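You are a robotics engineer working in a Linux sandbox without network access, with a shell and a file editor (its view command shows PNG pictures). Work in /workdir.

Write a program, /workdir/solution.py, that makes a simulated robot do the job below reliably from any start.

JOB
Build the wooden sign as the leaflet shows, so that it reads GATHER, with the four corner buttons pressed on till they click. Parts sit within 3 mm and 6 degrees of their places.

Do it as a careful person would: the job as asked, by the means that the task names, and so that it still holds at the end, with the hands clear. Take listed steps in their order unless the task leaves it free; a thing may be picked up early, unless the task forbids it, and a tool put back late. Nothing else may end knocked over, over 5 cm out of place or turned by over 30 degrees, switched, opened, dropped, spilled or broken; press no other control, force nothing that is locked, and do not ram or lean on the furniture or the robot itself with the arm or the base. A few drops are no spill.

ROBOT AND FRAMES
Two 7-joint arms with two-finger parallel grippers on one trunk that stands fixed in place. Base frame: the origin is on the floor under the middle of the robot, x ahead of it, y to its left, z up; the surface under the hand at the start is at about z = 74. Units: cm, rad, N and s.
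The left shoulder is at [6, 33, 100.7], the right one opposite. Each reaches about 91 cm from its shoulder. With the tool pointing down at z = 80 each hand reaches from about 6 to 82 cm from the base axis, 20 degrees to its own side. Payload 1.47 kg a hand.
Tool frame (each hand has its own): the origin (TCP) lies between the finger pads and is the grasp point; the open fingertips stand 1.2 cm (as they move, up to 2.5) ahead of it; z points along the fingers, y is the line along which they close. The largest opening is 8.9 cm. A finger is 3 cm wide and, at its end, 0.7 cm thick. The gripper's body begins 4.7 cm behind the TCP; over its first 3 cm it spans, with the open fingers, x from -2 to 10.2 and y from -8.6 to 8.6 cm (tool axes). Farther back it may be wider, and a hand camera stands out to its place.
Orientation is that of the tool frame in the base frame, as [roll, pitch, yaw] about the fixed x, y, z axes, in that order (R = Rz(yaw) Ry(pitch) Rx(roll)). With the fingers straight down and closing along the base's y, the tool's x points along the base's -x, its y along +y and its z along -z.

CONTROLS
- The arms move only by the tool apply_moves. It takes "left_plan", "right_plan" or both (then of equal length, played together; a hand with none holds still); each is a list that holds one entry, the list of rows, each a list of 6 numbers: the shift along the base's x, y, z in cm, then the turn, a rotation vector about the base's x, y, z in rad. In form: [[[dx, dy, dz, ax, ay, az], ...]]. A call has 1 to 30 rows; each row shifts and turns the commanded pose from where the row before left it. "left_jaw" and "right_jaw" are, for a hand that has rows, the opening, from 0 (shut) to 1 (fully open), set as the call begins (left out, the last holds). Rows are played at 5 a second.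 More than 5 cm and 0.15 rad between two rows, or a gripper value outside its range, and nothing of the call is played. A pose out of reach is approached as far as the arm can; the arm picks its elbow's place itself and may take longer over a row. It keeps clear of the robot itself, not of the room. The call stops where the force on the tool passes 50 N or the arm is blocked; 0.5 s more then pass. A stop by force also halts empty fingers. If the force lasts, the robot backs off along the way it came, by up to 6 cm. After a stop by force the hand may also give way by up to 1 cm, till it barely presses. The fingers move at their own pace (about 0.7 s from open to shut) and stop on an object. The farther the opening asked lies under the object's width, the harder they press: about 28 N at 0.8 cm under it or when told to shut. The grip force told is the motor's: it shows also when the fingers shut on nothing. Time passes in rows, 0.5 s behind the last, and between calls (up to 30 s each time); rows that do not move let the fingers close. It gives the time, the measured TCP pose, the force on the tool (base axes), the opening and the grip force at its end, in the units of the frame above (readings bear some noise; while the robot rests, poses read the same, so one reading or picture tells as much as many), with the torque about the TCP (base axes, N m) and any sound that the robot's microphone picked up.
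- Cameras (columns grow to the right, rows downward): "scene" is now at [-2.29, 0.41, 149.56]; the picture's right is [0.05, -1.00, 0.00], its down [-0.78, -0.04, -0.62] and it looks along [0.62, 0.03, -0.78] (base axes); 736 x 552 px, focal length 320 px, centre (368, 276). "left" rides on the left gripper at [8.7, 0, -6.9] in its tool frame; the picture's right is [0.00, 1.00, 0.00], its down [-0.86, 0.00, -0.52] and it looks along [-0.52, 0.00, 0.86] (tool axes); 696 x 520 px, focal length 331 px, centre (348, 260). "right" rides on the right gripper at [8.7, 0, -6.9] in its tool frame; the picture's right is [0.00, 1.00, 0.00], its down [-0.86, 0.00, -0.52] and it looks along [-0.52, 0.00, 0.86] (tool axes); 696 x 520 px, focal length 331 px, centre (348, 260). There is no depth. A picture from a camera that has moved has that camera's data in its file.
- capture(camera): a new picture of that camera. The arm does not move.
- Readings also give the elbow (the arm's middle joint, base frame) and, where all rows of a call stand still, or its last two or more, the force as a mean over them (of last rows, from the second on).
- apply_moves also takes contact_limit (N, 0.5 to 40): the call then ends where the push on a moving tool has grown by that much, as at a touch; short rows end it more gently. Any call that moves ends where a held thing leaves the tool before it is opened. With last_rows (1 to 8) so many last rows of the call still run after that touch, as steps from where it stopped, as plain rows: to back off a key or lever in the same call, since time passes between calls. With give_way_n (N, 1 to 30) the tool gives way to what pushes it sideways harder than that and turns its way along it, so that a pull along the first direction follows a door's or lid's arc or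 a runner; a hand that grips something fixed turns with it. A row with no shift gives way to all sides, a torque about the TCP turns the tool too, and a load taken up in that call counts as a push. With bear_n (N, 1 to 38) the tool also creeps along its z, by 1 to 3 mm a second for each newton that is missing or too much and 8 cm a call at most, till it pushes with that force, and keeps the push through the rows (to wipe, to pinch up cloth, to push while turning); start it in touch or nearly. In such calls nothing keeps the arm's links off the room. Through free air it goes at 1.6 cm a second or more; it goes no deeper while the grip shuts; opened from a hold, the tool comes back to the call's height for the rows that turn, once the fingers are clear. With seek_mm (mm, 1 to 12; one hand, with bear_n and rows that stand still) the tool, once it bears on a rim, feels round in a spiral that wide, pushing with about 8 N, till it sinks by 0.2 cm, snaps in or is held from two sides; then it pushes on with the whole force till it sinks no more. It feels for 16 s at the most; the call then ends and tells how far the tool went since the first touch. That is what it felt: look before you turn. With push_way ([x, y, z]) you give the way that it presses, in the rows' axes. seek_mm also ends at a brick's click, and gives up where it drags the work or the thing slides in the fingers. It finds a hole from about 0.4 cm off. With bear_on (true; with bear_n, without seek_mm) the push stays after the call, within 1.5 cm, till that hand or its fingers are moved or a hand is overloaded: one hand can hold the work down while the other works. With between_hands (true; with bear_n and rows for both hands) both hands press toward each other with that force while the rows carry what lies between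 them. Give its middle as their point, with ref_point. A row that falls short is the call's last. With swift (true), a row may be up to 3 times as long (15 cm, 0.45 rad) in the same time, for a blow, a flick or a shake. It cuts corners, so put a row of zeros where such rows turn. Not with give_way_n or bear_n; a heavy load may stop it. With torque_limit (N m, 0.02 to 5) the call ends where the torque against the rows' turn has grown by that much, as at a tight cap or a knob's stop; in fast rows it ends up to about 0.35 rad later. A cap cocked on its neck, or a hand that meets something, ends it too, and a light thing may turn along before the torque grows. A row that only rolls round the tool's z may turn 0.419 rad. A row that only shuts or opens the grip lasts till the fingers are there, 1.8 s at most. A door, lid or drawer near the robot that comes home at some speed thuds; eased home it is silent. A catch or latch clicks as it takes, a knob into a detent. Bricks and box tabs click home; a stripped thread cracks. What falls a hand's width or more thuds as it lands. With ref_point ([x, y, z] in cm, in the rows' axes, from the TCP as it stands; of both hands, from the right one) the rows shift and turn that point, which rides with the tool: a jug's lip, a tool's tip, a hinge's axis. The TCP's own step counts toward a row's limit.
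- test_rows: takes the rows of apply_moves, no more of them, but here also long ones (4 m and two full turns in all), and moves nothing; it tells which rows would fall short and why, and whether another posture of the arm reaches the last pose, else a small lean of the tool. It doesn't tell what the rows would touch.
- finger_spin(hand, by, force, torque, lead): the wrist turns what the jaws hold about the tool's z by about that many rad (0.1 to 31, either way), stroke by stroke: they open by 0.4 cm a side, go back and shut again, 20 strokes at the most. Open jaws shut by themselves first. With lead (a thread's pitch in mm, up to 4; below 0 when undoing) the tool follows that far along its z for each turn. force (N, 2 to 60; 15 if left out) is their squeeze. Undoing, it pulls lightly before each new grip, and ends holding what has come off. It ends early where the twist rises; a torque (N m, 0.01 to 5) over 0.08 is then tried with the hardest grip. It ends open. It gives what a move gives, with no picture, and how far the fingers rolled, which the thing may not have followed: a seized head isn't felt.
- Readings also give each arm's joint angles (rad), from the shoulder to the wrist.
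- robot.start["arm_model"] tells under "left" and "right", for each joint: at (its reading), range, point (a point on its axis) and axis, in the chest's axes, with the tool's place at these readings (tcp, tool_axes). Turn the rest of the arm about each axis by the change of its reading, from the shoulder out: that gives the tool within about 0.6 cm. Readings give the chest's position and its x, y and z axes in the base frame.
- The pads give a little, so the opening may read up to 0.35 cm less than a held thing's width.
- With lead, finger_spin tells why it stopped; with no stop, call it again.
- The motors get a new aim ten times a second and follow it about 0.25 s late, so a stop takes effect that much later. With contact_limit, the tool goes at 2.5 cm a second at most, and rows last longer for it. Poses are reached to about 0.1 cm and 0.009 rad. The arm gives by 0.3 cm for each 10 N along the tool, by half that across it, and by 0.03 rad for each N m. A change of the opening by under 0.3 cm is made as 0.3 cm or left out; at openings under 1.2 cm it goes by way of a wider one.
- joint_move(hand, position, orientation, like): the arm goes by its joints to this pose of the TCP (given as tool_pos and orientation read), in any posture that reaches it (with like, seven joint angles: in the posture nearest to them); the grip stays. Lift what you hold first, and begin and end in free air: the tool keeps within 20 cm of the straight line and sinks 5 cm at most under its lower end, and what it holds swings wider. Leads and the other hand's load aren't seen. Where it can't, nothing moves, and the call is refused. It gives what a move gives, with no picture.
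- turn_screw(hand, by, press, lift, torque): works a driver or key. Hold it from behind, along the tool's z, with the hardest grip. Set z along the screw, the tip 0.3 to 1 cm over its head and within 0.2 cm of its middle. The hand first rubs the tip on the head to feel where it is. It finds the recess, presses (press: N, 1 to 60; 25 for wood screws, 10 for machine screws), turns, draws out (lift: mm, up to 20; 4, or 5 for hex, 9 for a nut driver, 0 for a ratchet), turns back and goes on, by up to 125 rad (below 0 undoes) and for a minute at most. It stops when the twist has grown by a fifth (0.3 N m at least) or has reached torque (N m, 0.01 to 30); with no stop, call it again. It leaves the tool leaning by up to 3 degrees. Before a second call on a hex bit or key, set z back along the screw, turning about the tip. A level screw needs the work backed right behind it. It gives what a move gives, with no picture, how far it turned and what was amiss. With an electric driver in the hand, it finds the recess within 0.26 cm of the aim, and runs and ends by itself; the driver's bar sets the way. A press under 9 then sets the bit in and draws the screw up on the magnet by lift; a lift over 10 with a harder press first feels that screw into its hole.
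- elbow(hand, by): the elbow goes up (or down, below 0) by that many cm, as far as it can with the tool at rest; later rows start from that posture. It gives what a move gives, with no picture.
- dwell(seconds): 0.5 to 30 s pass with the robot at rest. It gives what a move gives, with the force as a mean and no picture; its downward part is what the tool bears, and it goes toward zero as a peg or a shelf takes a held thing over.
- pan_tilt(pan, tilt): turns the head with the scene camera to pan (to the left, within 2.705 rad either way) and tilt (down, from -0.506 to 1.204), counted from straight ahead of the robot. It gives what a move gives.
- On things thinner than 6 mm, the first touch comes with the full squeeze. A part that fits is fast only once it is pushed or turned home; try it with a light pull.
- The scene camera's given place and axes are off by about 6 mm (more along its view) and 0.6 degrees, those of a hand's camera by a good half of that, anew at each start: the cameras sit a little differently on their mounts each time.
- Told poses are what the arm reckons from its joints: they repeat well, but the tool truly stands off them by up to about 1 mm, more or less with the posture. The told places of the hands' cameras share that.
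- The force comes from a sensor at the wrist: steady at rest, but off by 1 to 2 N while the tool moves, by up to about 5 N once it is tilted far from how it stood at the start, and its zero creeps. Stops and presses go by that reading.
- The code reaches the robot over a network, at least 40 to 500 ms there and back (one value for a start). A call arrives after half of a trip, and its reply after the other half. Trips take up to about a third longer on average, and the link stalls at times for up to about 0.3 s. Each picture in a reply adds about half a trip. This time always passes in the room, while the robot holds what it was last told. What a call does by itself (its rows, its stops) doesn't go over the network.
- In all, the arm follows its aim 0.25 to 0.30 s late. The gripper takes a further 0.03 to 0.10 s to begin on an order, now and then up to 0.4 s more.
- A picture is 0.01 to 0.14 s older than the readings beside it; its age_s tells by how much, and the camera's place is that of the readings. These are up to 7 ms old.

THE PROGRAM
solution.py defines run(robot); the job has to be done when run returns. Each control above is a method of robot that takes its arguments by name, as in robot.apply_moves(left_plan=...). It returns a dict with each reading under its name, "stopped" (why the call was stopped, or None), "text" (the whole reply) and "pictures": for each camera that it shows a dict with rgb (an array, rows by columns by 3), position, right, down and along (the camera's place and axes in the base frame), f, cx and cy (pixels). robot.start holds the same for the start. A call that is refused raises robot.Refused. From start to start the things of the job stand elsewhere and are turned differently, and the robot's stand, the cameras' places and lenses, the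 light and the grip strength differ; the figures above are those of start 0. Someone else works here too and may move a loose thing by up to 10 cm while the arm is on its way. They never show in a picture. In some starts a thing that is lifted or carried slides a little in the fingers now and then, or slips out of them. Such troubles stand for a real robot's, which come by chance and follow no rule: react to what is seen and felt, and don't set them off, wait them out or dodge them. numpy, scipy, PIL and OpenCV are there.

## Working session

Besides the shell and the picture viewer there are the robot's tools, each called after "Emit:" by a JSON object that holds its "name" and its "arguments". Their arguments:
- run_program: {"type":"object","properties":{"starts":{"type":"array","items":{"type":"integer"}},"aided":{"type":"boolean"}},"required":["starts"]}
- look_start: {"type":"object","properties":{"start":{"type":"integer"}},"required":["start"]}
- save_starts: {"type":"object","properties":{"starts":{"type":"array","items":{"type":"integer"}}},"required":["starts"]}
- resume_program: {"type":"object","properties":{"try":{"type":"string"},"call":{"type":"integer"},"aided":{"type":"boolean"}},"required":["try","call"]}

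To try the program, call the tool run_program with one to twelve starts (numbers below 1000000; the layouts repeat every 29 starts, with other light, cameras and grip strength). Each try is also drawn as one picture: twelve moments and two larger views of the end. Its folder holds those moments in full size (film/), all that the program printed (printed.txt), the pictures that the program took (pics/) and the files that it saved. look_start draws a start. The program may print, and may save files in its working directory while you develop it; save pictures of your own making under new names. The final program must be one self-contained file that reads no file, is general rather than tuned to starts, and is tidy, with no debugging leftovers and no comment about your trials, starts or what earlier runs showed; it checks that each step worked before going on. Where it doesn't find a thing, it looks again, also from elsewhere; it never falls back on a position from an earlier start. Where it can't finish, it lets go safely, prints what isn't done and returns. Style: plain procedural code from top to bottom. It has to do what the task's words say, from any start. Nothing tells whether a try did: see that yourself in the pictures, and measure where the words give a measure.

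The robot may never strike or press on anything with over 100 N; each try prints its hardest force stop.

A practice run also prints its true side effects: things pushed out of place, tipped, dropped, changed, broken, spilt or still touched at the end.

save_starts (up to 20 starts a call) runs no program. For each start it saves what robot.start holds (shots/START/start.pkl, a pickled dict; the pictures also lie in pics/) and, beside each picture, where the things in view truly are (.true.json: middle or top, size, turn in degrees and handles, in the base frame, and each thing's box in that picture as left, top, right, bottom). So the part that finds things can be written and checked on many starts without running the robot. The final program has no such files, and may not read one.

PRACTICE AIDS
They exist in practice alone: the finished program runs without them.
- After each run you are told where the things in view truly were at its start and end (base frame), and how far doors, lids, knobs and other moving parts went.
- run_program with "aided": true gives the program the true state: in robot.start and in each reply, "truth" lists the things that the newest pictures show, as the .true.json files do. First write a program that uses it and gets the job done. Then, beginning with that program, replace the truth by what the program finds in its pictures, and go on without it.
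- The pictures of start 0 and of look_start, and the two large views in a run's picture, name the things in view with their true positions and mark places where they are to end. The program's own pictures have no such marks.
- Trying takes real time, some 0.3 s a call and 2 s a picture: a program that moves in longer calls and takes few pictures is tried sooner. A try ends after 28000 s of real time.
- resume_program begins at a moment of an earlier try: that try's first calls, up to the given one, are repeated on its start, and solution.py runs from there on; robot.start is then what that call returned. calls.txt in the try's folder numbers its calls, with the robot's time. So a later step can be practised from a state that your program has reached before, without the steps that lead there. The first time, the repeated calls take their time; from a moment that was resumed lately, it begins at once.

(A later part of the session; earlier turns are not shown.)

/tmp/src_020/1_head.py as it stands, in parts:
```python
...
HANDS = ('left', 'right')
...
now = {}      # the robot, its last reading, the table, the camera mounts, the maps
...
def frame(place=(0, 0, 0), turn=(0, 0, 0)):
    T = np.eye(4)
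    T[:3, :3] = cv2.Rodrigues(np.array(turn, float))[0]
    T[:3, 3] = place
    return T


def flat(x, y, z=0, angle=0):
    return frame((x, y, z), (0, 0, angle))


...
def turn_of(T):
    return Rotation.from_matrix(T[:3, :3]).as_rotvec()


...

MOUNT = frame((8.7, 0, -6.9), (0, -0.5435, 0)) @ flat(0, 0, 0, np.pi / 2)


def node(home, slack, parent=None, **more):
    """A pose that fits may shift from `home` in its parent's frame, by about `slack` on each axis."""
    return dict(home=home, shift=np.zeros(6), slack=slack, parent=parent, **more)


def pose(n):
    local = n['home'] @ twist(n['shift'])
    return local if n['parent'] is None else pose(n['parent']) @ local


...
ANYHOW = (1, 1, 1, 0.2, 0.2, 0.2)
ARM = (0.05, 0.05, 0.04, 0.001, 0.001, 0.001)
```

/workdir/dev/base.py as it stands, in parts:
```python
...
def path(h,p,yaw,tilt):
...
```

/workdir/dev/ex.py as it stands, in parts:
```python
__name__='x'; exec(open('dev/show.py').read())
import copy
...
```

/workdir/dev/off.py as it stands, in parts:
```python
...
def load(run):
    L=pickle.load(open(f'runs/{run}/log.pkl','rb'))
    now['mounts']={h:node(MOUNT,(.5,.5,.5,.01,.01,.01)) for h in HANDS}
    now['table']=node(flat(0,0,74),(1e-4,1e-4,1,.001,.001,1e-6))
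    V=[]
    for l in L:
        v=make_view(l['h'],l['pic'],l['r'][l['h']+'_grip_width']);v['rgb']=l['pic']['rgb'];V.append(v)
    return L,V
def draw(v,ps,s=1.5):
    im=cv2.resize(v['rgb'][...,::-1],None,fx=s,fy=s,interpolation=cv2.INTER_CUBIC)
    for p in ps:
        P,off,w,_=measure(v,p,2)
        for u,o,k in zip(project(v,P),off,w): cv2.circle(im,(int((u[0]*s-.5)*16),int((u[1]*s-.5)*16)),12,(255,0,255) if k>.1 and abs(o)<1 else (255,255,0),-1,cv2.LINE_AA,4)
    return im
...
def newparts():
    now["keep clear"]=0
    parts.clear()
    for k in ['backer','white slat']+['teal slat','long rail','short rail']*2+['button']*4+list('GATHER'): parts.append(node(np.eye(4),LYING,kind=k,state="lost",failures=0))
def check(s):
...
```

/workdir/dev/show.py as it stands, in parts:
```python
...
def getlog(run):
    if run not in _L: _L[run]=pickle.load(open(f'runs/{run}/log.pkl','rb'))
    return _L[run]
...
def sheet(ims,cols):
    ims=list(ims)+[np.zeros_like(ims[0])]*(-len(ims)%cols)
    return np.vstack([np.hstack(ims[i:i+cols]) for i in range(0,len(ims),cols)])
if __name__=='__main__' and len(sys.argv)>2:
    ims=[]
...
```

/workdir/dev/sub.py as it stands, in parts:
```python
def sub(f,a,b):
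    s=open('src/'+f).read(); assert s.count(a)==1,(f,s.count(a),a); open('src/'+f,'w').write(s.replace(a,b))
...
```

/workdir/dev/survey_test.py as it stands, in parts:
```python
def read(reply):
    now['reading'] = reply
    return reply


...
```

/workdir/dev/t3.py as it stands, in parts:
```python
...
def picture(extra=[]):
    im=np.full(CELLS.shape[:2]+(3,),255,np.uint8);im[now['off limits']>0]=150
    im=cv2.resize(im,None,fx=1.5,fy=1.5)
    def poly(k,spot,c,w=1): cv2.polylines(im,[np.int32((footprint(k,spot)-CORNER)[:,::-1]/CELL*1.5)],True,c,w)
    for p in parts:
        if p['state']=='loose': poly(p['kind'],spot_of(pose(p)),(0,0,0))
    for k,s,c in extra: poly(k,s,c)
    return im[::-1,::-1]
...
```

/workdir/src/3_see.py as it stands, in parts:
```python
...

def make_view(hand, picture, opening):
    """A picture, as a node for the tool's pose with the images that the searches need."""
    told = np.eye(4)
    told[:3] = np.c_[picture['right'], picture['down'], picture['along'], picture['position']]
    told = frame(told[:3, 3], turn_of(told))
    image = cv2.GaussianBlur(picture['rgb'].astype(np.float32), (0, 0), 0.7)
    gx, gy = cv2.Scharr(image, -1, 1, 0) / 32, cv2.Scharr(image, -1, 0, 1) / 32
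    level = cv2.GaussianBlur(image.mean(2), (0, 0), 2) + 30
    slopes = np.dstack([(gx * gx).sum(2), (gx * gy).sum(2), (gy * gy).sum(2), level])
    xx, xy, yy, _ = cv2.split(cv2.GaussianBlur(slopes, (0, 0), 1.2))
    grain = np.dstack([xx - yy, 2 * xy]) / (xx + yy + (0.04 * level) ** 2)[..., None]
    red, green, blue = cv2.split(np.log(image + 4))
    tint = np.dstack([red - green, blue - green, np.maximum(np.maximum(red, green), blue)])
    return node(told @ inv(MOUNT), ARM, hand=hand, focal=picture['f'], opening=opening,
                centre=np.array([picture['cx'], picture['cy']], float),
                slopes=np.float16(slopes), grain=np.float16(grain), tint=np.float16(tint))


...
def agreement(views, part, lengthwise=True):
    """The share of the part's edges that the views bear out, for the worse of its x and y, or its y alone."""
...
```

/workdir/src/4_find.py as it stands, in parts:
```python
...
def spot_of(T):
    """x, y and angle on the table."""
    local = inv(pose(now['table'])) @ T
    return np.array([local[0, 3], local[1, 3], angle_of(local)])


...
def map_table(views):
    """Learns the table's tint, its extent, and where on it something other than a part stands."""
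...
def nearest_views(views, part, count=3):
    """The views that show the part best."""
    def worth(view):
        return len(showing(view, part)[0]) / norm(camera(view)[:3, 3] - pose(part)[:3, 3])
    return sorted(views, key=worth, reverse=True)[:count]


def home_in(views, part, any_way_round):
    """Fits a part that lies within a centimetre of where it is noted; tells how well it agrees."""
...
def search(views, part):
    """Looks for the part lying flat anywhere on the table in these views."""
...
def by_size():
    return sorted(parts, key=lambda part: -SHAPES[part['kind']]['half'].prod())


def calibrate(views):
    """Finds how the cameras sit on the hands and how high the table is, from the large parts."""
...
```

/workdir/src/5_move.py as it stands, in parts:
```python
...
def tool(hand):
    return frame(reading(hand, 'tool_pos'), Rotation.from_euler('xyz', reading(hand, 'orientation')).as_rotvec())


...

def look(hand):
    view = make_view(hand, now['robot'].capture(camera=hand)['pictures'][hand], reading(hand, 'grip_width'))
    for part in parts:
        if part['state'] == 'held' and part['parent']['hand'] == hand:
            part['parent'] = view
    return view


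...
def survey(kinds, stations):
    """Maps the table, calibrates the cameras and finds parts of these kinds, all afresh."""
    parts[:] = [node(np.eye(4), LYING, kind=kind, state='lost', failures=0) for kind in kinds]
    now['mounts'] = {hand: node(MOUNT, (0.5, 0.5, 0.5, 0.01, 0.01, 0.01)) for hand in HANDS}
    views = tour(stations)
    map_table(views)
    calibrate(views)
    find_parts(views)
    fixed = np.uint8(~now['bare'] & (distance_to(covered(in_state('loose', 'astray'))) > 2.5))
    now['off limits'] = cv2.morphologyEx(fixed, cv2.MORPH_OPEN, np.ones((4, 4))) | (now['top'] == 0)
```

```bash
cd /workdir; cat dev/off.py; cat dev/t4.py; ls runs/022_start103/pics/*.png | sed -n 4,140p | xargs -n1 basename | tr '\n' ' '; python - <<'EOF'
L=open('/workdir/runs/022_start103/calls.txt').read().splitlines()
print([l for l in L if 'capture' in l][:100])
EOF
```

```text
import sys,pickle,glob,json,time,os
sys.path.insert(0,'dev')
from layouts import things
for f in sorted(glob.glob('src/[1-7]_*.py')): exec(compile(open(f).read(),f,'exec'))
np.set_printoptions(precision=3,suppress=True,linewidth=170)
now['wall']=55
def load(run):
    L=pickle.load(open(f'runs/{run}/log.pkl','rb'))
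    now['mounts']={h:node(MOUNT,(.5,.5,.5,.01,.01,.01)) for h in HANDS}
    now['table']=node(flat(0,0,74),(1e-4,1e-4,1,.001,.001,1e-6))
    V=[]
    for l in L:
        v=make_view(l['h'],l['pic'],l['r'][l['h']+'_grip_width']);v['rgb']=l['pic']['rgb'];V.append(v)
    return L,V
def draw(v,ps,s=1.5):
    im=cv2.resize(v['rgb'][...,::-1],None,fx=s,fy=s,interpolation=cv2.INTER_CUBIC)
    for p in ps:
        P,off,w,_=measure(v,p,2)
        for u,o,k in zip(project(v,P),off,w): cv2.circle(im,(int((u[0]*s-.5)*16),int((u[1]*s-.5)*16)),12,(255,0,255) if k>.1 and abs(o)<1 else (255,255,0),-1,cv2.LINE_AA,4)
    return im
RUNS=sorted(os.path.basename(r) for r in glob.glob('runs/01[01]_*'))
NAMES={'sign backer':'backer','white slat':'white slat','teal slat':'teal slat','long frame rail':'long rail','short frame rail':'short rail','gold corner button':'button','red letter':'G','orange letter':'A','yellow letter':'T','green letter':'H','blue letter':'E','purple letter':'R'}
def newparts():
    now["keep clear"]=0
    parts.clear()
    for k in ['backer','white slat']+['teal slat','long rail','short rail']*2+['button']*4+list('GATHER'): parts.append(node(np.eye(4),LYING,kind=k,state="lost",failures=0))
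def check(s):
    out=[]
    T=things(s%29)
    for p in parts:
        if p['state']=='lost': out.append(p['kind']+' LOST');continue
        x=spot_of(pose(p));c=[t for t in T if NAMES[t['name']]==p['kind']]
        t=min(c,key=lambda t:norm(x[:2]-t['centre'][:2]));d=norm(x[:2]-t['centre'][:2])
        a=wrap(x[2]-np.radians(t['yaw'])-(np.pi/2 if p['kind']=='short rail' else 0))
        if p['kind'] in('backer','long rail','short rail'): a=wrap(2*a)/2
        if p['kind']=='button': a=0
        if d>.15 or abs(a)>.03: out.append(f"{p['kind']} {x[:2].round(1)} d{d:.2f} a{np.degrees(a):.0f}")
    return out
exec(open('dev/off.py').read())
import resource
run=sys.argv[1]
now['mounts']={h:node(MOUNT,(.5,.5,.5,.01,.01,.01)) for h in HANDS}
now['table']=node(flat(0,0,74),(1e-4,1e-4,1,.001,.001,1e-6))
fs=[f for f in sorted(glob.glob(f'runs/{run}/pics/*.json')) if '/000_' not in f][:16]
V=[]
for i,f in enumerate(fs):
    j=json.load(open(f)); j['rgb']=cv2.imread(f[:-4]+'png')[...,::-1]
    V.append(make_view('left' if 'left' in f else 'right',j,8.89))
newparts()
t=time.process_time()
def lap(s):
    global t
    print(s,'%.1f'%(time.process_time()-t),resource.getrusage(0).ru_maxrss//1024,'MB',flush=True);t=time.process_time()
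print(len(V));map_table(V);lap('map');calibrate(V);lap('cal')
for p in by_size():
    if p['state']=='loose': r=home_in(nearest_views(V,p),p,False)
    else: r=search(V,p)
    lap((p['kind'],r))
print(check(int(run.split('start')[1])))
008_left.png 011_left.png 013_left.png 016_left.png 018_left.png 021_left.png 024_left.png 026_left.png 033_right.png 035_right.png 038_right.png 040_right.png 043_right.png 045_right.png 048_right.png 050_right.png 057_right.png 059_right.png 079_right.png 084_left.png 086_left.png 099_left.png 1000_left.png 1002_left.png 1015_left.png 1018_left.png 101_left.png 1020_left.png 1022_left.png 1026_right.png 1028_right.png 1030_right.png 1032_right.png 1036_left.png 1038_left.png 103_left.png 1040_left.png 1042_left.png 1046_left.png 1048_left.png 1061_left.png 1063_left.png 1065_left.png 1067_left.png 106_left.png 1072_right.png 1074_right.png 1076_right.png 1078_right.png 1082_left.png 1084_left.png 1086_left.png 1088_left.png 1092_left.png 1094_left.png 1107_left.png 1109_left.png 110_right.png 1111_left.png 1113_left.png 1117_right.png 1119_right.png 1121_right.png 1123_right.png 1127_left.png 112_right.png 1130_left.png 1132_left.png 1134_left.png 1138_left.png 1140_left.png 1154_left.png 1156_left.png 1158_left.png 115_right.png 1160_left.png 1164_right.png 1166_right.png 1168_right.png 1170_right.png 1174_left.png 1176_left.png 1178_left.png 117_right.png 1180_left.png 1185_left.png 1187_left.png 1189_left.png 1191_left.png 1195_left.png 1197_left.png 1199_left.png 1201_left.png 1205_left.png 1207_left.png 1209_left.png 1211_left.png 122_left.png 1235_left.png 1237_left.png 1239_left.png 1241_left.png 1245_left.png 1247_left.png 124_left.png 1260_left.png 1262_left.png 1264_left.png 1266_left.png 1270_right.png 1272_right.png 1274_right.png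 1276_right.png 1280_left.png 1282_left.png 1284_left.png 1286_left.png 1291_left.png 1293_left.png 1306_left.png 1308_left.png 1310_left.png 1312_left.png 1316_right.png 1318_right.png 1320_right.png 1322_right.png 1326_left.png 1328_left.png 1330_left.png 1332_left.png 1336_left.png 1338_left.png 1349_left.png 1350_right.png 1352_left.png 1353_right.png ['6 17.8 s capture', '8 20.9 s capture', '10 24.1 s capture', '12 27.2 s capture', '14 31.6 s capture', '16 34.6 s capture', '18 41.1 s capture', '20 43.9 s capture', '25 56.8 s capture', '27 59.9 s capture', '29 63.1 s capture', '31 66.2 s capture', '33 70.6 s capture', '35 73.7 s capture', '37 80.1 s capture', '39 83.0 s capture', '44 120.8 s capture', '46 123.6 s capture', '62 155.3 s capture', '66 164.2 s capture', '68 166.9 s capture', '79 188.8 s capture', '81 191.8 s capture', '83 195.1 s capture', '85 198.1 s capture', '89 204.6 s capture', '91 207.6 s capture', '93 210.9 s capture', '95 213.9 s capture', '99 224.7 s capture', '101 227.4 s capture', '112 249.8 s capture', '114 252.8 s capture', '116 256.1 s capture', '118 259.1 s capture', '122 265.6 s capture', '124 268.6 s capture', '126 271.9 s capture', '128 274.9 s capture', '132 286.1 s capture', '134 288.8 s capture', '146 317.3 s capture', '148 320.3 s capture', '150 323.6 s capture', '152 326.6 s capture', '156 333.1 s capture', '158 336.1 s capture', '160 339.4 s capture', '162 342.4 s capture', '166 350.9 s capture', '168 353.8 s capture', '181 374.3 s capture', '183 377.4 s capture', '185 380.6 s capture', '187 383.7 s capture', '191 390.1 s capture', '193 393.2 s capture', '195 396.4 s capture', '197 399.4 s capture', '201 412.0 s capture', '203 415.8 s capture', '205 419.9 s capture', '207 423.7 s capture', '218 470.3 s capture', '220 473.3 s capture',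 '222 476.6 s capture', '224 479.6 s capture', '228 486.0 s capture', '230 489.1 s capture', '232 492.3 s capture', '234 495.4 s capture', '238 507.9 s capture', '240 511.8 s capture', '242 515.9 s capture', '244 519.7 s capture', '248 546.4 s capture', '250 549.3 s capture', '263 570.5 s capture', '265 573.5 s capture', '267 576.8 s capture', '269 579.8 s capture', '273 586.3 s capture', '275 589.3 s capture', '277 592.6 s capture', '279 595.6 s capture', '283 608.4 s capture', '285 612.2 s capture', '287 616.3 s capture', '289 620.1 s capture', '300 666.5 s capture', '302 669.6 s capture', '304 672.8 s capture', '306 675.9 s capture', '310 682.3 s capture', '312 685.4 s capture', '314 688.6 s capture', '316 691.7 s capture', '320 704.2 s capture', '322 708.1 s capture', '324 712.1 s capture']
```

```bash
cd /workdir; cat > dev/pic.py <<'EOF'
exec(open('dev/show.py').read().split("if __name__")[0])
def files(run):
    fs=[f for f in glob.glob(f'runs/{run}/pics/*.json') if '/000_' not in f]
    return sorted(fs,key=lambda f:int(os.path.basename(f).split('_')[0]))
def view_of(f,opening=8.89):
    j=json.load(open(f)); j['rgb']=cv2.imread(f[:-4]+'png')[...,::-1]
    v=make_view('left' if 'left' in f else 'right',j,opening); v['rgb']=j['rgb']; v['id']=os.path.basename(f)[:-5]
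    return v
def fresh():
    now['mounts']={h:node(MOUNT,(.5,.5,.5,.01,.01,.01)) for h in HANDS}
    now['table']=node(flat(0,0,74),(1e-4,1e-4,1,.001,.001,1e-6)); newparts()
def label(v,ps=(),s=1):
    im=draw(v,ps,s); cv2.putText(im,str(v['id']),(5,20),0,.7,(0,0,255),2); return im
EOF
cat > /tmp/a.py <<'EOF'
exec(open('dev/pic.py').read())
fs=files('022_start103'); fresh()
V=[view_of(f) for f in fs[:16]]
map_table(V); calibrate(V)
print(pose(now['table'])[2],[m['shift'] for m in now['mounts'].values()])
for p in by_size():
    if p['state']=='loose': r=home_in(nearest_views(V,p),p,False)
    else: r=search(V,p)
    print(p['kind'],p['state'],r,spot_of(pose(p)), agreement(nearest_views(V,p),p))
print(check(103))
print([os.path.basename(f)[:-5] for f in fs[16:110]])
ims=[cv2.resize(label(view_of(f)),None,fx=.6,fy=.6,interpolation=cv2.INTER_AREA) for f in [fs[i] for i in (2,4,16,17,18,19,20,29,30,39,40,49,50,59,60,61)]]
cv2.imwrite('/tmp/o.png',sheet(ims,4))
EOF
python /tmp/a.py
```

```text
[ 0.     0.001  1.    74.069] [array([ 0.298, -0.246, -1.401,  0.001,  0.004, -0.003]), array([ 0.024,  0.078, -0.03 ,  0.001, -0.003,  0.004])]
backer loose 0.9023190632068258 [65.673  3.41  -1.593] 0.9023190632068258
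white slat loose 0.9615151597622181 [57.473 31.43  -0.008] 0.9615151597622181
teal slat loose 0.9642989602863694 [60.133 24.578  0.   ] 0.9642989602863694
teal slat loose 0.9551250830227307 [64.043 43.424 -0.276] 0.9551250830227307
long rail loose 0.8458072254365894 [44.336  1.985  1.535] 0.8458072254365894
long rail loose 0.8604869985013756 [48.989  1.79   1.602] 0.8604869985013756
short rail loose 0.9021550408320452 [ 73.345 -32.391   2.261] 0.9021550408320452
short rail loose 0.8982012818909666 [ 73.016 -20.095   2.822] 0.8982012818909666
G loose True [78.282 -7.71   0.724] 0.9394807340396969
A loose True [ 54.888 -22.693  -1.652] 0.9230002604062227
T loose True [ 58.368 -39.331   2.886] 0.9082716976061663
H loose True [ 57.271 -30.294   1.924] 0.9170441848325195
E loose True [ 44.798 -45.472  -2.458] 0.8570904925597335
R loose True [ 44.968 -34.052  -1.987] 0.9201021648390884
button loose True [ 41.014 -18.824   0.431] 0.9087705314237202
button loose True [ 73.481 -43.769   0.367] 0.937670698525813
button loose True [ 51.274 -31.034   0.37 ] 0.9338421535228056
button loose True [ 51.52  -47.733   0.282] 0.9259967854816832
['white slat [57.5 31.4] d0.18 a1', 'button [ 73.5 -43.8] d25.54 a0', 'button [ 51.5 -47.7] d16.63 a0', 'G [78.3 -7.7] d0.19 a0']
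['057_right', '059_right', '079_right', '084_left', '086_left', '099_left', '101_left', '103_left', '106_left', '110_right', '112_right', '115_right', '117_right', '122_left', '124_left', '137_left', '139_left', '141_left', '143_left', '148_right', '150_right', '152_right', '154_right', '159_left', '161_left', '175_left', '177_left', '179_left', '181_left', '186_right', '188_right', '190_right', '192_right', '197_left', '199_left', '213_left', '215_left', '217_left', '219_left', '224_right', '226_right', '228_right', '230_right', '235_left', '237_left', '239_left', '241_left', '253_left', '255_left', '258_left', '260_left', '264_right', '266_right', '268_right', '270_right', '275_left', '277_left', '279_left', '281_left', '286_left', '288_left', '301_left', '303_left', '306_left', '308_left', '312_right', '314_right', '316_right', '318_right', '323_left', '325_left', '327_left', '329_left', '341_left', '343_left', '345_left', '347_left', '352_right', '354_right', '356_right', '358_right', '362_left', '364_left', '366_left', '368_left', '373_left', '375_left', '389_left', '391_left', '393_left', '395_left', '399_right', '401_right', '403_right']
```

View /tmp/o.png

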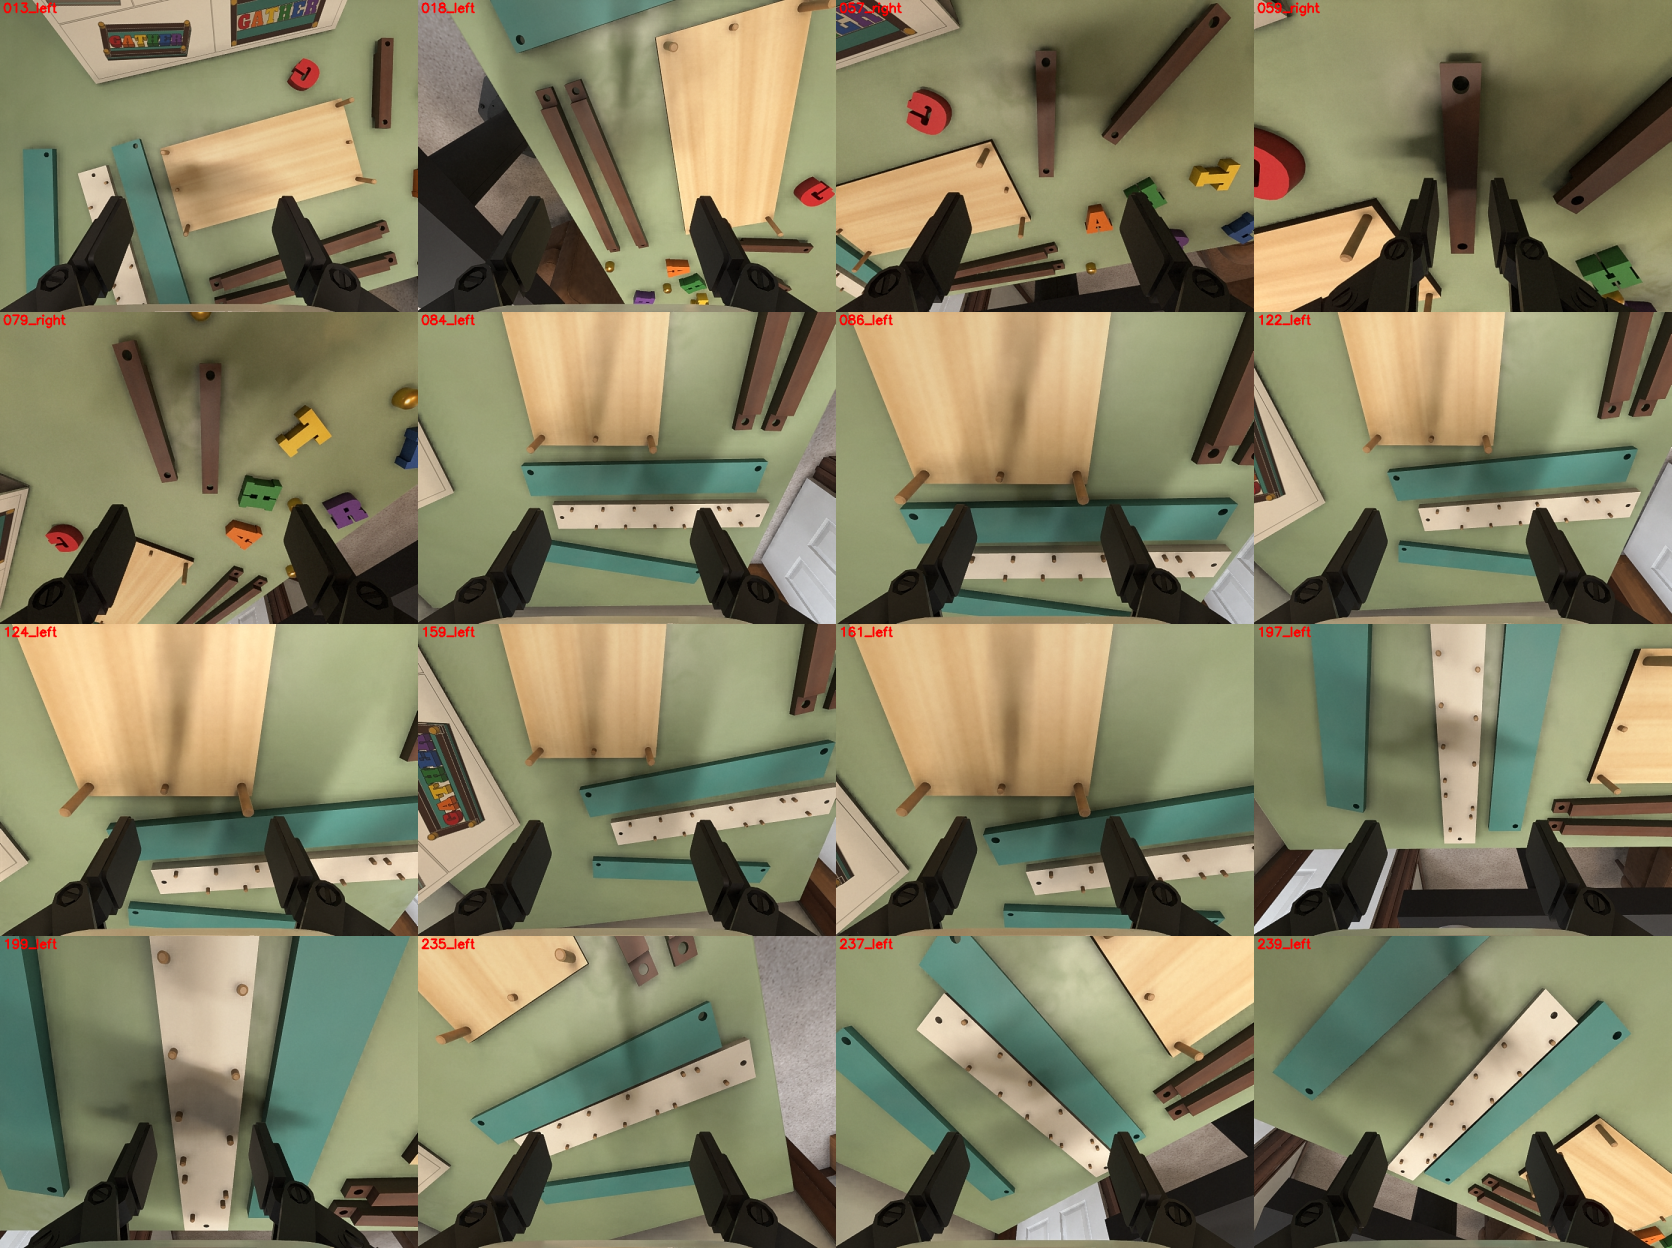

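Emit:
{"name": "save_starts", "arguments": {"starts": [103,106,107,108,109,110,111,112,113,114,115,116,117,118,119,120,121,122,123,124]}}

```text
shots/103: start.pkl, pics/000_scene.true.json, pics/000_right.true.json, pics/000_left.true.json
shots/106: start.pkl, pics/000_scene.true.json, pics/000_right.true.json, pics/000_left.true.json
shots/107: start.pkl, pics/000_scene.true.json, pics/000_right.true.json, pics/000_left.true.json
shots/108: start.pkl, pics/000_scene.true.json, pics/000_right.true.json, pics/000_left.true.json
shots/109: start.pkl, pics/000_scene.true.json, pics/000_right.true.json, pics/000_left.true.json
shots/110: start.pkl, pics/000_scene.true.json, pics/000_right.true.json, pics/000_left.true.json
shots/111: start.pkl, pics/000_scene.true.json, pics/000_right.true.json, pics/000_left.true.json
shots/112: start.pkl, pics/000_scene.true.json, pics/000_right.true.json, pics/000_left.true.json
shots/113: start.pkl, pics/000_scene.true.json, pics/000_right.true.json, pics/000_left.true.json
shots/114: start.pkl, pics/000_scene.true.json, pics/000_right.true.json, pics/000_left.true.json
shots/115: start.pkl, pics/000_scene.true.json, pics/000_right.true.json, pics/000_left.true.json
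shots/116: start.pkl, pics/000_scene.true.json, pics/000_right.true.json, pics/000_left.true.json
shots/117: start.pkl, pics/000_scene.true.json, pics/000_right.true.json, pics/000_left.true.json
shots/118: start.pkl, pics/000_scene.true.json, pics/000_right.true.json, pics/000_left.true.json
shots/119: start.pkl, pics/000_scene.true.json, pics/000_right.true.json, pics/000_left.true.json
shots/120: start.pkl, pics/000_scene.true.json, pics/000_right.true.json, pics/000_left.true.json
shots/121: start.pkl, pics/000_scene.true.json, pics/000_right.true.json, pics/000_left.true.json
shots/122: start.pkl, pics/000_scene.true.json, pics/000_right.true.json, pics/000_left.true.json
shots/123: start.pkl, pics/000_scene.true.json, pics/000_right.true.json, pics/000_left.true.json
shots/124: start.pkl, pics/000_scene.true.json, pics/000_right.true.json, pics/000_left.true.json
```

```bash
cd /workdir; cat > /tmp/a.py <<'EOF'
exec(open('dev/pic.py').read())
for d in sorted(glob.glob('shots/*'),key=lambda d:int(d.split('/')[1])):
    s=pickle.load(open(d+'/start.pkl','rb')); now['reading']=s
    out=[]
    for h in HANDS:
        p=s['pictures'][h]; told=np.eye(4); told[:3]=np.c_[p['right'],p['down'],p['along'],p['position']]
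        told=frame(told[:3,3],turn_of(told))
        e=inv(MOUNT)@inv(tool(h))@told
        out+=[e[:3,3].round(2),turn_of(e).round(3),round(p['f'],1)]
    if int(d.split('/')[1])>100 or int(d.split('/')[1])<4: print(d,*out)
import collections
Z=[]
for f in sorted(glob.glob('runs/01[5-9]*/dbg.txt')+glob.glob('runs/02*/dbg.txt')):
    for l in open(f):
        if 'SURVEY' in l: print(f[5:-8], l[12:170].strip())
EOF
python /tmp/a.py
```

```text
shots/0 [ 0.01 -0.01  0.04] [-0.001  0.002  0.001] 331.3 [-0.03  0.05  0.04] [0.    0.002 0.   ] 331.3
shots/1 [-0.06 -0.03  0.03] [-0.    -0.     0.001] 331.3 [0.01 0.08 0.01] [-0.001 -0.001  0.002] 331.3
shots/2 [0.03 0.02 0.04] [ 0.    -0.001  0.   ] 331.3 [-0.05  0.04 -0.01] [ 0.    -0.    -0.002] 331.3
shots/3 [-0.03 -0.05  0.05] [0.    0.001 0.001] 331.3 [ 0.04  0.03 -0.  ] [0.001 0.001 0.001] 331.3
shots/103 [ 0.03 -0.01  0.52] [ 0.    -0.001  0.001] 331.3 [-0.01  0.05  0.01] [ 0.    -0.     0.001] 331.3
shots/106 [-0.    0.01  0.03] [ 0.001 -0.     0.001] 331.3 [0.03 0.02 0.01] [ 0.001  0.001 -0.001] 331.3
shots/107 [ 0.01 -0.02  0.06] [-0.    -0.    -0.002] 331.3 [-0.02  0.05  0.01] [ 0.001 -0.    -0.001] 331.3
shots/108 [-0.04  0.01  0.04] [0.002 0.    0.   ] 331.3 [0.02 0.03 0.03] [ 0.001 -0.001  0.001] 331.3
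shots/109 [ 0.04 -0.04  0.05] [ 0.001 -0.002  0.001] 331.3 [0.01 0.06 0.05] [ 0.001 -0.002 -0.001] 331.3
shots/110 [0.02 0.02 0.03] [ 0.     0.002 -0.001] 331.3 [-0.01  0.02  0.01] [ 0.     0.002 -0.001] 331.3
shots/111 [0.01 0.02 0.03] [ 0.001 -0.     0.   ] 331.3 [-0.01  0.05  0.02] [-0.    -0.     0.001] 331.3
shots/112 [-0.02  0.02  0.05] [-0.001  0.    -0.   ] 331.3 [0.02 0.06 0.01] [-0.    -0.     0.001] 331.3
shots/113 [-0.    0.03  0.03] [ 0.    -0.    -0.002] 331.3 [0.04 0.02 0.01] [ 0.     0.001 -0.001] 331.3
shots/114 [0.02 0.04 0.03] [0.001 0.    0.   ] 331.3 [-0.01  0.03  0.04] [-0.    -0.    -0.001] 331.3
shots/115 [0.02 0.01 0.06] [-0.    -0.001 -0.002] 331.3 [-0.01  0.02  0.02] [ 0.001 -0.    -0.003] 331.3
shots/116 [-0.01  0.03  0.04] [ 0.    -0.     0.001] 331.3 [ 0.03 -0.01  0.01] [-0.     0.001  0.001] 331.3
shots/117 [-0.   -0.01  0.06] [ 0.002 -0.     0.001] 331.3 [-0.01 -0.05 -0.01] [0.002 0.    0.   ] 331.3
shots/118 [ 0.   -0.02  0.06] [-0.     0.    -0.002] 331.3 [ 0.06  0.05 -0.  ] [-0.     0.002 -0.001] 331.3
shots/119 [0.   0.04 0.06] [0.001 0.003 0.001] 331.3 [-0.03  0.04  0.  ] [-0.     0.002 -0.   ] 331.3
shots/120 [-0.01  0.01  0.08] [-0.001  0.     0.001] 331.3 [-0.05  0.02  0.  ] [-0.002  0.001  0.   ] 331.3
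shots/121 [-0.    0.02  0.06] [ 0.001 -0.     0.001] 331.3 [-0.01 -0.01 -0.  ] [-0.    -0.001  0.001] 331.3
shots/122 [ 0.02 -0.01  0.07] [-0.001 -0.002  0.   ] 331.3 [ 0.01  0.03 -0.01] [-0.001 -0.002  0.002] 331.3
shots/123 [-0.02  0.    0.07] [-0.     0.001 -0.002] 331.3 [ 0.    0.   -0.02] [ 0.001  0.    -0.002] 331.3
shots/124 [-0.04  0.05  0.04] [-0.001  0.001  0.002] 331.3 [ 0.    0.01 -0.01] [-0.002  0.001  0.002] 331.3
016_start10 RVEY [-0.   -0.    1.   74.02] [array([-0.296, -0.084,  0.089,  0.002, -0.002, -0.011]), array([ 0.141,  0.004,  0.221,  0.004,  0.006, -0.002])] []
016_start11 RVEY [ 0.002  0.001  1.    73.891] [array([-0.045, -0.27 , -0.202, -0.   ,  0.004,  0.001]), array([-0.033,  0.128,  0.859, -0.003,  0.008,  0.   ])] []
016_start12 RVEY [-0.001  0.     1.    74.073] [array([ 0.055, -0.082,  0.857,  0.001, -0.003, -0.001]), array([-0.046,  0.055, -0.385,  0.001, -0.003,  0.005])] []
016_start14 RVEY [ 0.    -0.     1.    73.984] [array([-0.117, -0.052,  0.224,  0.002,  0.007,  0.004]), array([-0.355, -0.015, -0.136, -0.003,  0.   , -0.003])] []
016_start24 RVEY [ 0.    -0.001  1.    73.926] [array([-0.18 , -0.052, -0.155,  0.004, -0.006, -0.006]), array([ 0.127, -0.031, -0.055,  0.007, -0.003, -0.007])] []
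016_start27 RVEY [ 0.001  0.001  1.    73.903] [array([-0.026, -0.042,  0.061,  0.002,  0.007, -0.012]), array([ 0.246, -0.187, -0.008,  0.007,  0.001, -0.006])] []
016_start4 RVEY [ 0.    -0.     1.    73.904] [array([ 0.02 ,  0.035,  0.481, -0.004,  0.006,  0.005]), array([-0.182,  0.178, -0.213,  0.001, -0.004, -0.   ])] []
016_start5 RVEY [-0.   -0.    1.   73.95] [array([ 0.263,  0.253, -0.007,  0.003,  0.007,  0.004]), array([ 0.14 ,  0.151,  0.251, -0.005,  0.004, -0.002])] []
016_start6 RVEY [ 0.001 -0.001  1.    73.939] [array([-0.089,  0.106, -0.459,  0.001, -0.003,  0.004]), array([-0.217,  0.03 ,  0.236,  0.002,  0.002,  0.008])] []
016_start8 RVEY [ 0.002 -0.001  1.    73.831] [array([ 0.067, -0.236,  0.399, -0.001, -0.002, -0.003]), array([-0.267,  0.331, -0.214,  0.002, -0.002,  0.   ])] []
016_start9 RVEY [ 0.001 -0.     1.    73.947] [array([ 0.077, -0.212,  0.169, -0.003, -0.005,  0.004]), array([-0.209, -0.15 ,  0.04 ,  0.005,  0.001, -0.007])] []
017_start1 RVEY [ 0.002 -0.     1.    73.874] [array([ 0.186,  0.229, -0.348, -0.005, -0.004, -0.004]), array([ 0.428,  0.174, -0.311, -0.002, -0.002, -0.001])] []
017_start2 RVEY [-0.    -0.001  1.    74.002] [array([-0.101, -0.603,  0.039,  0.004, -0.008,  0.005]), array([ 0.035, -0.034, -0.826, -0.001, -0.001,  0.   ])] []
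017_start3 RVEY [-0.001  0.001  1.    73.907] [array([ 0.187, -0.141,  0.026, -0.002, -0.004,  0.005]), array([ 0.183,  0.041, -0.371, -0.008,  0.003, -0.005])] []
017_start4 RVEY [ 0.    -0.     1.    73.941] [array([ 0.027,  0.036,  0.456, -0.004,  0.006,  0.005]), array([-0.182,  0.182, -0.243,  0.001, -0.004, -0.   ])] []
017_start5 RVEY [-0.    -0.     1.    73.924] [array([0.274, 0.255, 0.012, 0.003, 0.007, 0.004]), array([ 0.133,  0.138,  0.267, -0.005,  0.004, -0.002])] []
017_start6 RVEY [ 0.001 -0.001  1.    73.953] [array([-0.088,  0.11 , -0.473,  0.001, -0.003,  0.004]), array([-0.208,  0.04 ,  0.222,  0.002,  0.002,  0.008])] []
018_start0 RVEY [ 0.001  0.002  1.    73.924] [array([ 0.084,  0.271, -0.259,  0.002,  0.002, -0.001]), array([-0.014, -0.092,  0.233,  0.001, -0.003, -0.001])] []
018_start12 RVEY [-0.001  0.     1.    74.083] [array([ 0.055, -0.08 ,  0.847,  0.001, -0.003, -0.001]), array([-0.051,  0.061, -0.397,  0.001, -0.003,  0.005])] []
018_start27 RVEY [ 0.001  0.001  1.    73.904] [array([-0.031, -0.03 ,  0.052,  0.002,  0.007, -0.012]), array([ 0.243, -0.191, -0.022,  0.007,  0.001, -0.006])] []
018_start61 RVEY [ 0.001  0.     1.    73.882] [array([ 0.264, -0.288, -0.195, -0.005, -0.001, -0.003]), array([-0.082,  0.286,  0.912, -0.005, -0.009, -0.   ])] []
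018_start65 RVEY [ 0.     0.001  1.    73.932] [array([ 0.243, -0.129, -0.043,  0.   ,  0.002,  0.002]), array([ 0.081, -0.148,  0.098,  0.001,  0.   , -0.005])] []
018_start73 RVEY [ 0.001 -0.002  1.    73.948] [array([-0.186,  0.33 ,  0.081, -0.002, -0.   , -0.002]), array([-0.142,  0.237, -0.122, -0.   ,  0.006,  0.012])] []
018_start77 RVEY [ 0.    0.    1.   73.97] [array([-0.066, -0.277,  0.107,  0.005,  0.002, -0.004]), array([-0.356,  0.059, -0.338, -0.002,  0.002, -0.002])] []
018_start8 RVEY [ 0.002 -0.001  1.    73.868] [array([ 0.065, -0.235,  0.359, -0.001, -0.002, -0.004]), array([-0.266,  0.333, -0.252,  0.002, -0.002,  0.   ])] []
019_start45 RVEY [-0.     0.002  1.    73.942] [array([ 0.343, -0.287, -0.033, -0.002,  0.   , -0.   ]), array([ 0.201, -0.194,  0.349, -0.011, -0.005, -0.002])] []
019_start49 RVEY [-0.    -0.001  1.    73.949] [array([ 0.31 , -0.085, -0.308,  0.002, -0.002,  0.005]), array([ 0.118, -0.219,  0.147,  0.001,  0.002,  0.001])] []
019_start50 RVEY [-0.    -0.001  1.    73.941] [array([-0.094,  0.064,  0.58 ,  0.004, -0.003, -0.003]), array([ 0.003,  0.121, -0.177, -0.003, -0.004,  0.   ])] []
019_start52 RVEY [ 0.    -0.001  1.    73.997] [array([-0.154,  0.356,  0.293,  0.003,  0.006,  0.005]), array([-0.004,  0.132, -0.188,  0.001, -0.006,  0.005])] []
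019_start54 RVEY [ 0.     0.001  1.    73.967] [array([ 0.205, -0.087, -0.927,  0.003,  0.004,  0.002]), array([-0.168, -0.038,  0.085, -0.003,  0.004,  0.002])] []
019_start57 RVEY [ 0.003  0.001  1.    73.823] [array([-0.169, -0.026, -0.209, -0.003,  0.003,  0.008]), array([-0.049,  0.073, -0.764,  0.001,  0.005, -0.006])] []
019_start65 RVEY [ 0.     0.001  1.    73.933] [array([ 0.242, -0.128, -0.046,  0.   ,  0.002,  0.002]), array([ 0.077, -0.151,  0.094,  0.001,  0.001, -0.005])] []
019_start75 RVEY [ 0.     0.     1.    73.997] [array([-0.187, -0.109,  0.353, -0.001,  0.005,  0.001]), array([-0.061, -0.244,  0.335, -0.001,  0.005,  0.   ])] []
020_start2 RVEY [-0.    -0.001  1.    73.975] [array([-0.121, -0.61 ,  0.062,  0.004, -0.007,  0.005]), array([ 0.026, -0.033, -0.804, -0.   , -0.001,  0.   ])] []
020_start4 RVEY [ 0.    -0.     1.    73.929] [array([ 0.023,  0.037,  0.456, -0.004,  0.006,  0.005]), array([-0.175,  0.172, -0.228,  0.001, -0.005, -0.   ])] []
021_start2 RVEY [-0.    -0.001  1.    73.976] [array([-0.12 , -0.61 ,  0.062,  0.004, -0.007,  0.005]), array([ 0.026, -0.033, -0.804, -0.   , -0.001,  0.   ])] []
021_start4 RVEY [-0.    -0.     1.    73.975] [array([-0.005,  0.023,  0.437, -0.005,  0.007,  0.005]), array([-0.188,  0.165, -0.223,  0.001, -0.004, -0.   ])] ['backer
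021_start5 RVEY [-0.    -0.     1.    73.945] [array([ 0.262,  0.253, -0.008,  0.003,  0.007,  0.004]), array([ 0.144,  0.152,  0.25 , -0.005,  0.004, -0.002])] []
```

```bash
cd /workdir; cat > /tmp/a.py <<'EOF'
exec(open('dev/pic.py').read())
for run in ['019_start45','019_start54','018_start61']:
    L=getlog(run)
    for h in HANDS:
        E=[];W=[]
        for l in L:
            if l['h']!=h: continue
            now['reading']=l['r']; p=l['pic']; told=np.eye(4); told[:3]=np.c_[p['right'],p['down'],p['along'],p['position']]
            told=frame(told[:3,3],turn_of(told))
            e=inv(tool(h))@told@inv(MOUNT); E.append(np.r_[e[:3,3],turn_of(e)*1000])
            W.append((told@inv(MOUNT)-tool(h))[:3,3])
        E=np.array(E);W=np.array(W); print(run,h,len(E),'tool frame mean',E.mean(0),'sd',E.std(0),'| first 8',E[:8].mean(0)[:3],'| world',W.mean(0),W.std(0))
print(E[20:40])
EOF
python /tmp/a.py
```

```text
019_start45 left 77 tool frame mean [-0.035 -0.01   0.042  0.382 -0.826 -0.992] sd [0.023 0.031 0.018 1.554 1.359 0.742] | first 8 [-0.057 -0.001  0.048] | world [-0.     0.025 -0.051] [0.021 0.029 0.021]
019_start45 right 159 tool frame mean [-0.049  0.011 -0.011  0.717 -0.649 -0.883] sd [0.026 0.034 0.024 1.451 1.602 0.796] | first 8 [-0.059  0.008 -0.017] | world [-0.054 -0.01   0.002] [0.025 0.029 0.023]
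019_start54 left 82 tool frame mean [-0.063 -0.019  0.068  0.008 -0.454  1.738] sd [0.018 0.02  0.023 0.778 0.823 0.599] | first 8 [-0.077 -0.015  0.076] | world [-0.021  0.012 -0.082] [0.031 0.038 0.022]
019_start54 right 196 tool frame mean [-0.048 -0.011 -0.015 -0.085 -0.407  1.876] sd [0.022 0.027 0.02  0.849 0.948 0.628] | first 8 [-0.052 -0.016 -0.025] | world [-0.046  0.012  0.003] [0.025 0.032 0.019]
018_start61 left 74 tool frame mean [-0.03  -0.024  0.036  0.486  0.657  1.14 ] sd [0.02  0.027 0.016 1.316 0.753 0.566] | first 8 [-0.045 -0.009  0.042] | world [ 0.015  0.017 -0.041] [0.03  0.027 0.019]
018_start61 right 152 tool frame mean [-0.034  0.005 -0.007  0.175  0.698  0.933] sd [0.023 0.02  0.017 1.046 1.109 0.926] | first 8 [-0.059  0.004 -0.008] | world [-0.027 -0.007  0.001] [0.024 0.028 0.019]
[[-0.057 -0.008  0.015 -1.023  0.686  0.894]
 [-0.016  0.026 -0.005 -0.239  2.371  0.092]
 [-0.044  0.022 -0.022 -0.362  2.158  0.003]
 [-0.046  0.036 -0.021 -0.331  2.032  0.007]
 [-0.046  0.036 -0.021 -0.331  2.032  0.007]
 [-0.046  0.036 -0.021 -0.331  2.032  0.007]
 [-0.045  0.036 -0.021 -0.355  2.044 -0.008]
 [-0.041  0.015 -0.014 -0.519  2.393  0.658]
 [-0.048  0.033 -0.028 -0.647  2.362  0.499]
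 [-0.04   0.025 -0.019 -0.632  2.402  0.474]
 [-0.04   0.025 -0.02  -0.647  2.362  0.499]
 [-0.048  0.033 -0.027 -0.632  2.402  0.474]
 [-0.027  0.002 -0.008 -0.539  3.295  0.617]
 [-0.041  0.014  0.005 -0.109  2.101 -1.07 ]
 [-0.041  0.015  0.005 -0.084  2.138 -1.193]
 [-0.034  0.02   0.016 -0.118  2.165 -1.109]
 [-0.041  0.015  0.005 -0.084  2.138 -1.193]
 [-0.031  0.015  0.008 -0.105  2.165 -1.157]
 [-0.041  0.014  0.005 -0.094  2.154 -1.094]
 [-0.031  0.015  0.008 -0.118  2.165 -1.109]]
```

```bash
cd /workdir; cat > /tmp/e.py <<'EOF'
exec(open('dev/sub.py').read())
sub('3_see.py', '''def make_view(hand, picture, opening):
    """A picture, as a node for the tool's pose with the images that the searches need."""
    told = np.eye(4)
    told[:3] = np.c_[picture['right'], picture['down'], picture['along'], picture['position']]
    told = frame(told[:3, 3], turn_of(told))
''', '''def told_camera(picture):
    axes = np.c_[picture['right'], picture['down'], picture['along']]
    return frame(picture['position'], turn_of(axes))


def make_view(hand, picture, opening):
    """A picture, as a node for the tool's pose with the images that the searches need."""
''')
sub('3_see.py', '''    return node(told @ inv(MOUNT), ARM, hand=hand, focal=picture['f'], opening=opening,
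''', '''    at = told_camera(picture) @ inv(now['mounts'][hand]['home'])
    return node(at, ARM, hand=hand, focal=picture['f'], opening=opening,
''')
sub('5_move.py', '''    now['mounts'] = {hand: node(MOUNT, (0.5, 0.5, 0.5, 0.01, 0.01, 0.01)) for hand in HANDS}
''', '''    now['mounts'] = {hand: node(told_mount(hand), MOUNTED) for hand in HANDS}
''')
sub('5_move.py', '''def look(hand):
''', '''def told_mount(hand):
    """The camera's pose in the tool's frame, as the robot tells it."""
    return inv(tool(hand)) @ told_camera(now['robot'].capture(camera=hand)['pictures'][hand])


def look(hand):
''')
sub('1_head.py', '''ARM = (0.05, 0.05, 0.04, 0.001, 0.001, 0.001)
''', '''ARM = (0.05, 0.05, 0.04, 0.001, 0.001, 0.001)
MOUNTED = (0.5, 0.5, 0.7, 0.01, 0.01, 0.01)
''')
sub('1_head.py', '''MOUNT = frame((8.7, 0, -6.9), (0, -0.5435, 0)) @ flat(0, 0, 0, np.pi / 2)
''', '''MOUNT = frame((8.7, 0, -6.9), (0, -0.5435, 0)) @ flat(0, 0, 0, np.pi / 2)    # a hand's camera, roughly
''')
EOF
python /tmp/e.py; sh dev/mk.sh; grep -n "MOUNT" src/*.py
```

```text
1896 solution.py
src/1_head.py:63:MOUNT = frame((8.7, 0, -6.9), (0, -0.5435, 0)) @ flat(0, 0, 0, np.pi / 2)    # a hand's camera, roughly
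src/1_head.py:85:MOUNTED = (0.5, 0.5, 0.7, 0.01, 0.01, 0.01)
src/5_move.py:153:    T[:3, 3] = on_table(x, y * SIDE[hand])[:3, 3] + height * UP - (T @ MOUNT)[:3, 3]
src/5_move.py:220:    now['mounts'] = {hand: node(told_mount(hand), MOUNTED) for hand in HANDS}
src/7_work.py:105:    travel(hand, C @ inv(MOUNT))
```

Emit:
{"name": "save_starts", "arguments": {"starts": [125,126,127,128,129,130,131,132,133,134,135,136,137,138,139,140,141,142,143,144]}}

```text
shots/125: start.pkl, pics/000_scene.true.json, pics/000_right.true.json, pics/000_left.true.json
shots/126: start.pkl, pics/000_scene.true.json, pics/000_right.true.json, pics/000_left.true.json
shots/127: start.pkl, pics/000_scene.true.json, pics/000_right.true.json, pics/000_left.true.json
shots/128: start.pkl, pics/000_scene.true.json, pics/000_right.true.json, pics/000_left.true.json
shots/129: start.pkl, pics/000_scene.true.json, pics/000_right.true.json, pics/000_left.true.json
shots/130: start.pkl, pics/000_scene.true.json, pics/000_right.true.json, pics/000_left.true.json
shots/131: start.pkl, pics/000_scene.true.json, pics/000_right.true.json, pics/000_left.true.json
shots/132: start.pkl, pics/000_scene.true.json, pics/000_right.true.json, pics/000_left.true.json
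shots/133: start.pkl, pics/000_scene.true.json, pics/000_right.true.json, pics/000_left.true.json
shots/134: start.pkl, pics/000_scene.true.json, pics/000_right.true.json, pics/000_left.true.json
shots/135: start.pkl, pics/000_scene.true.json, pics/000_right.true.json, pics/000_left.true.json
shots/136: start.pkl, pics/000_scene.true.json, pics/000_right.true.json, pics/000_left.true.json
shots/137: start.pkl, pics/000_scene.true.json, pics/000_right.true.json, pics/000_left.true.json
shots/138: start.pkl, pics/000_scene.true.json, pics/000_right.true.json, pics/000_left.true.json
shots/139: start.pkl, pics/000_scene.true.json, pics/000_right.true.json, pics/000_left.true.json
shots/140: start.pkl, pics/000_scene.true.json, pics/000_right.true.json, pics/000_left.true.json
shots/141: start.pkl, pics/000_scene.true.json, pics/000_right.true.json, pics/000_left.true.json
shots/142: start.pkl, pics/000_scene.true.json, pics/000_right.true.json, pics/000_left.true.json
shots/143: start.pkl, pics/000_scene.true.json, pics/000_right.true.json, pics/000_left.true.json
shots/144: start.pkl, pics/000_scene.true.json, pics/000_right.true.json, pics/000_left.true.json
```

Emit:
{"name": "save_starts", "arguments": {"starts": [145,146,147,148,149,150,151,152,153,154,155,156,157,158,159,160,161,162,163,164]}}

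```text
shots/145: start.pkl, pics/000_scene.true.json, pics/000_right.true.json, pics/000_left.true.json
shots/146: start.pkl, pics/000_scene.true.json, pics/000_right.true.json, pics/000_left.true.json
shots/147: start.pkl, pics/000_scene.true.json, pics/000_right.true.json, pics/000_left.true.json
shots/148: start.pkl, pics/000_scene.true.json, pics/000_right.true.json, pics/000_left.true.json
shots/149: start.pkl, pics/000_scene.true.json, pics/000_right.true.json, pics/000_left.true.json
shots/150: start.pkl, pics/000_scene.true.json, pics/000_right.true.json, pics/000_left.true.json
shots/151: start.pkl, pics/000_scene.true.json, pics/000_right.true.json, pics/000_left.true.json
shots/152: start.pkl, pics/000_scene.true.json, pics/000_right.true.json, pics/000_left.true.json
shots/153: start.pkl, pics/000_scene.true.json, pics/000_right.true.json, pics/000_left.true.json
shots/154: start.pkl, pics/000_scene.true.json, pics/000_right.true.json, pics/000_left.true.json
shots/155: start.pkl, pics/000_scene.true.json, pics/000_right.true.json, pics/000_left.true.json
shots/156: start.pkl, pics/000_scene.true.json, pics/000_right.true.json, pics/000_left.true.json
shots/157: start.pkl, pics/000_scene.true.json, pics/000_right.true.json, pics/000_left.true.json
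shots/158: start.pkl, pics/000_scene.true.json, pics/000_right.true.json, pics/000_left.true.json
shots/159: start.pkl, pics/000_scene.true.json, pics/000_right.true.json, pics/000_left.true.json
shots/160: start.pkl, pics/000_scene.true.json, pics/000_right.true.json, pics/000_left.true.json
shots/161: start.pkl, pics/000_scene.true.json, pics/000_right.true.json, pics/000_left.true.json
shots/162: start.pkl, pics/000_scene.true.json, pics/000_right.true.json, pics/000_left.true.json
shots/163: start.pkl, pics/000_scene.true.json, pics/000_right.true.json, pics/000_left.true.json
shots/164: start.pkl, pics/000_scene.true.json, pics/000_right.true.json, pics/000_left.true.json
```

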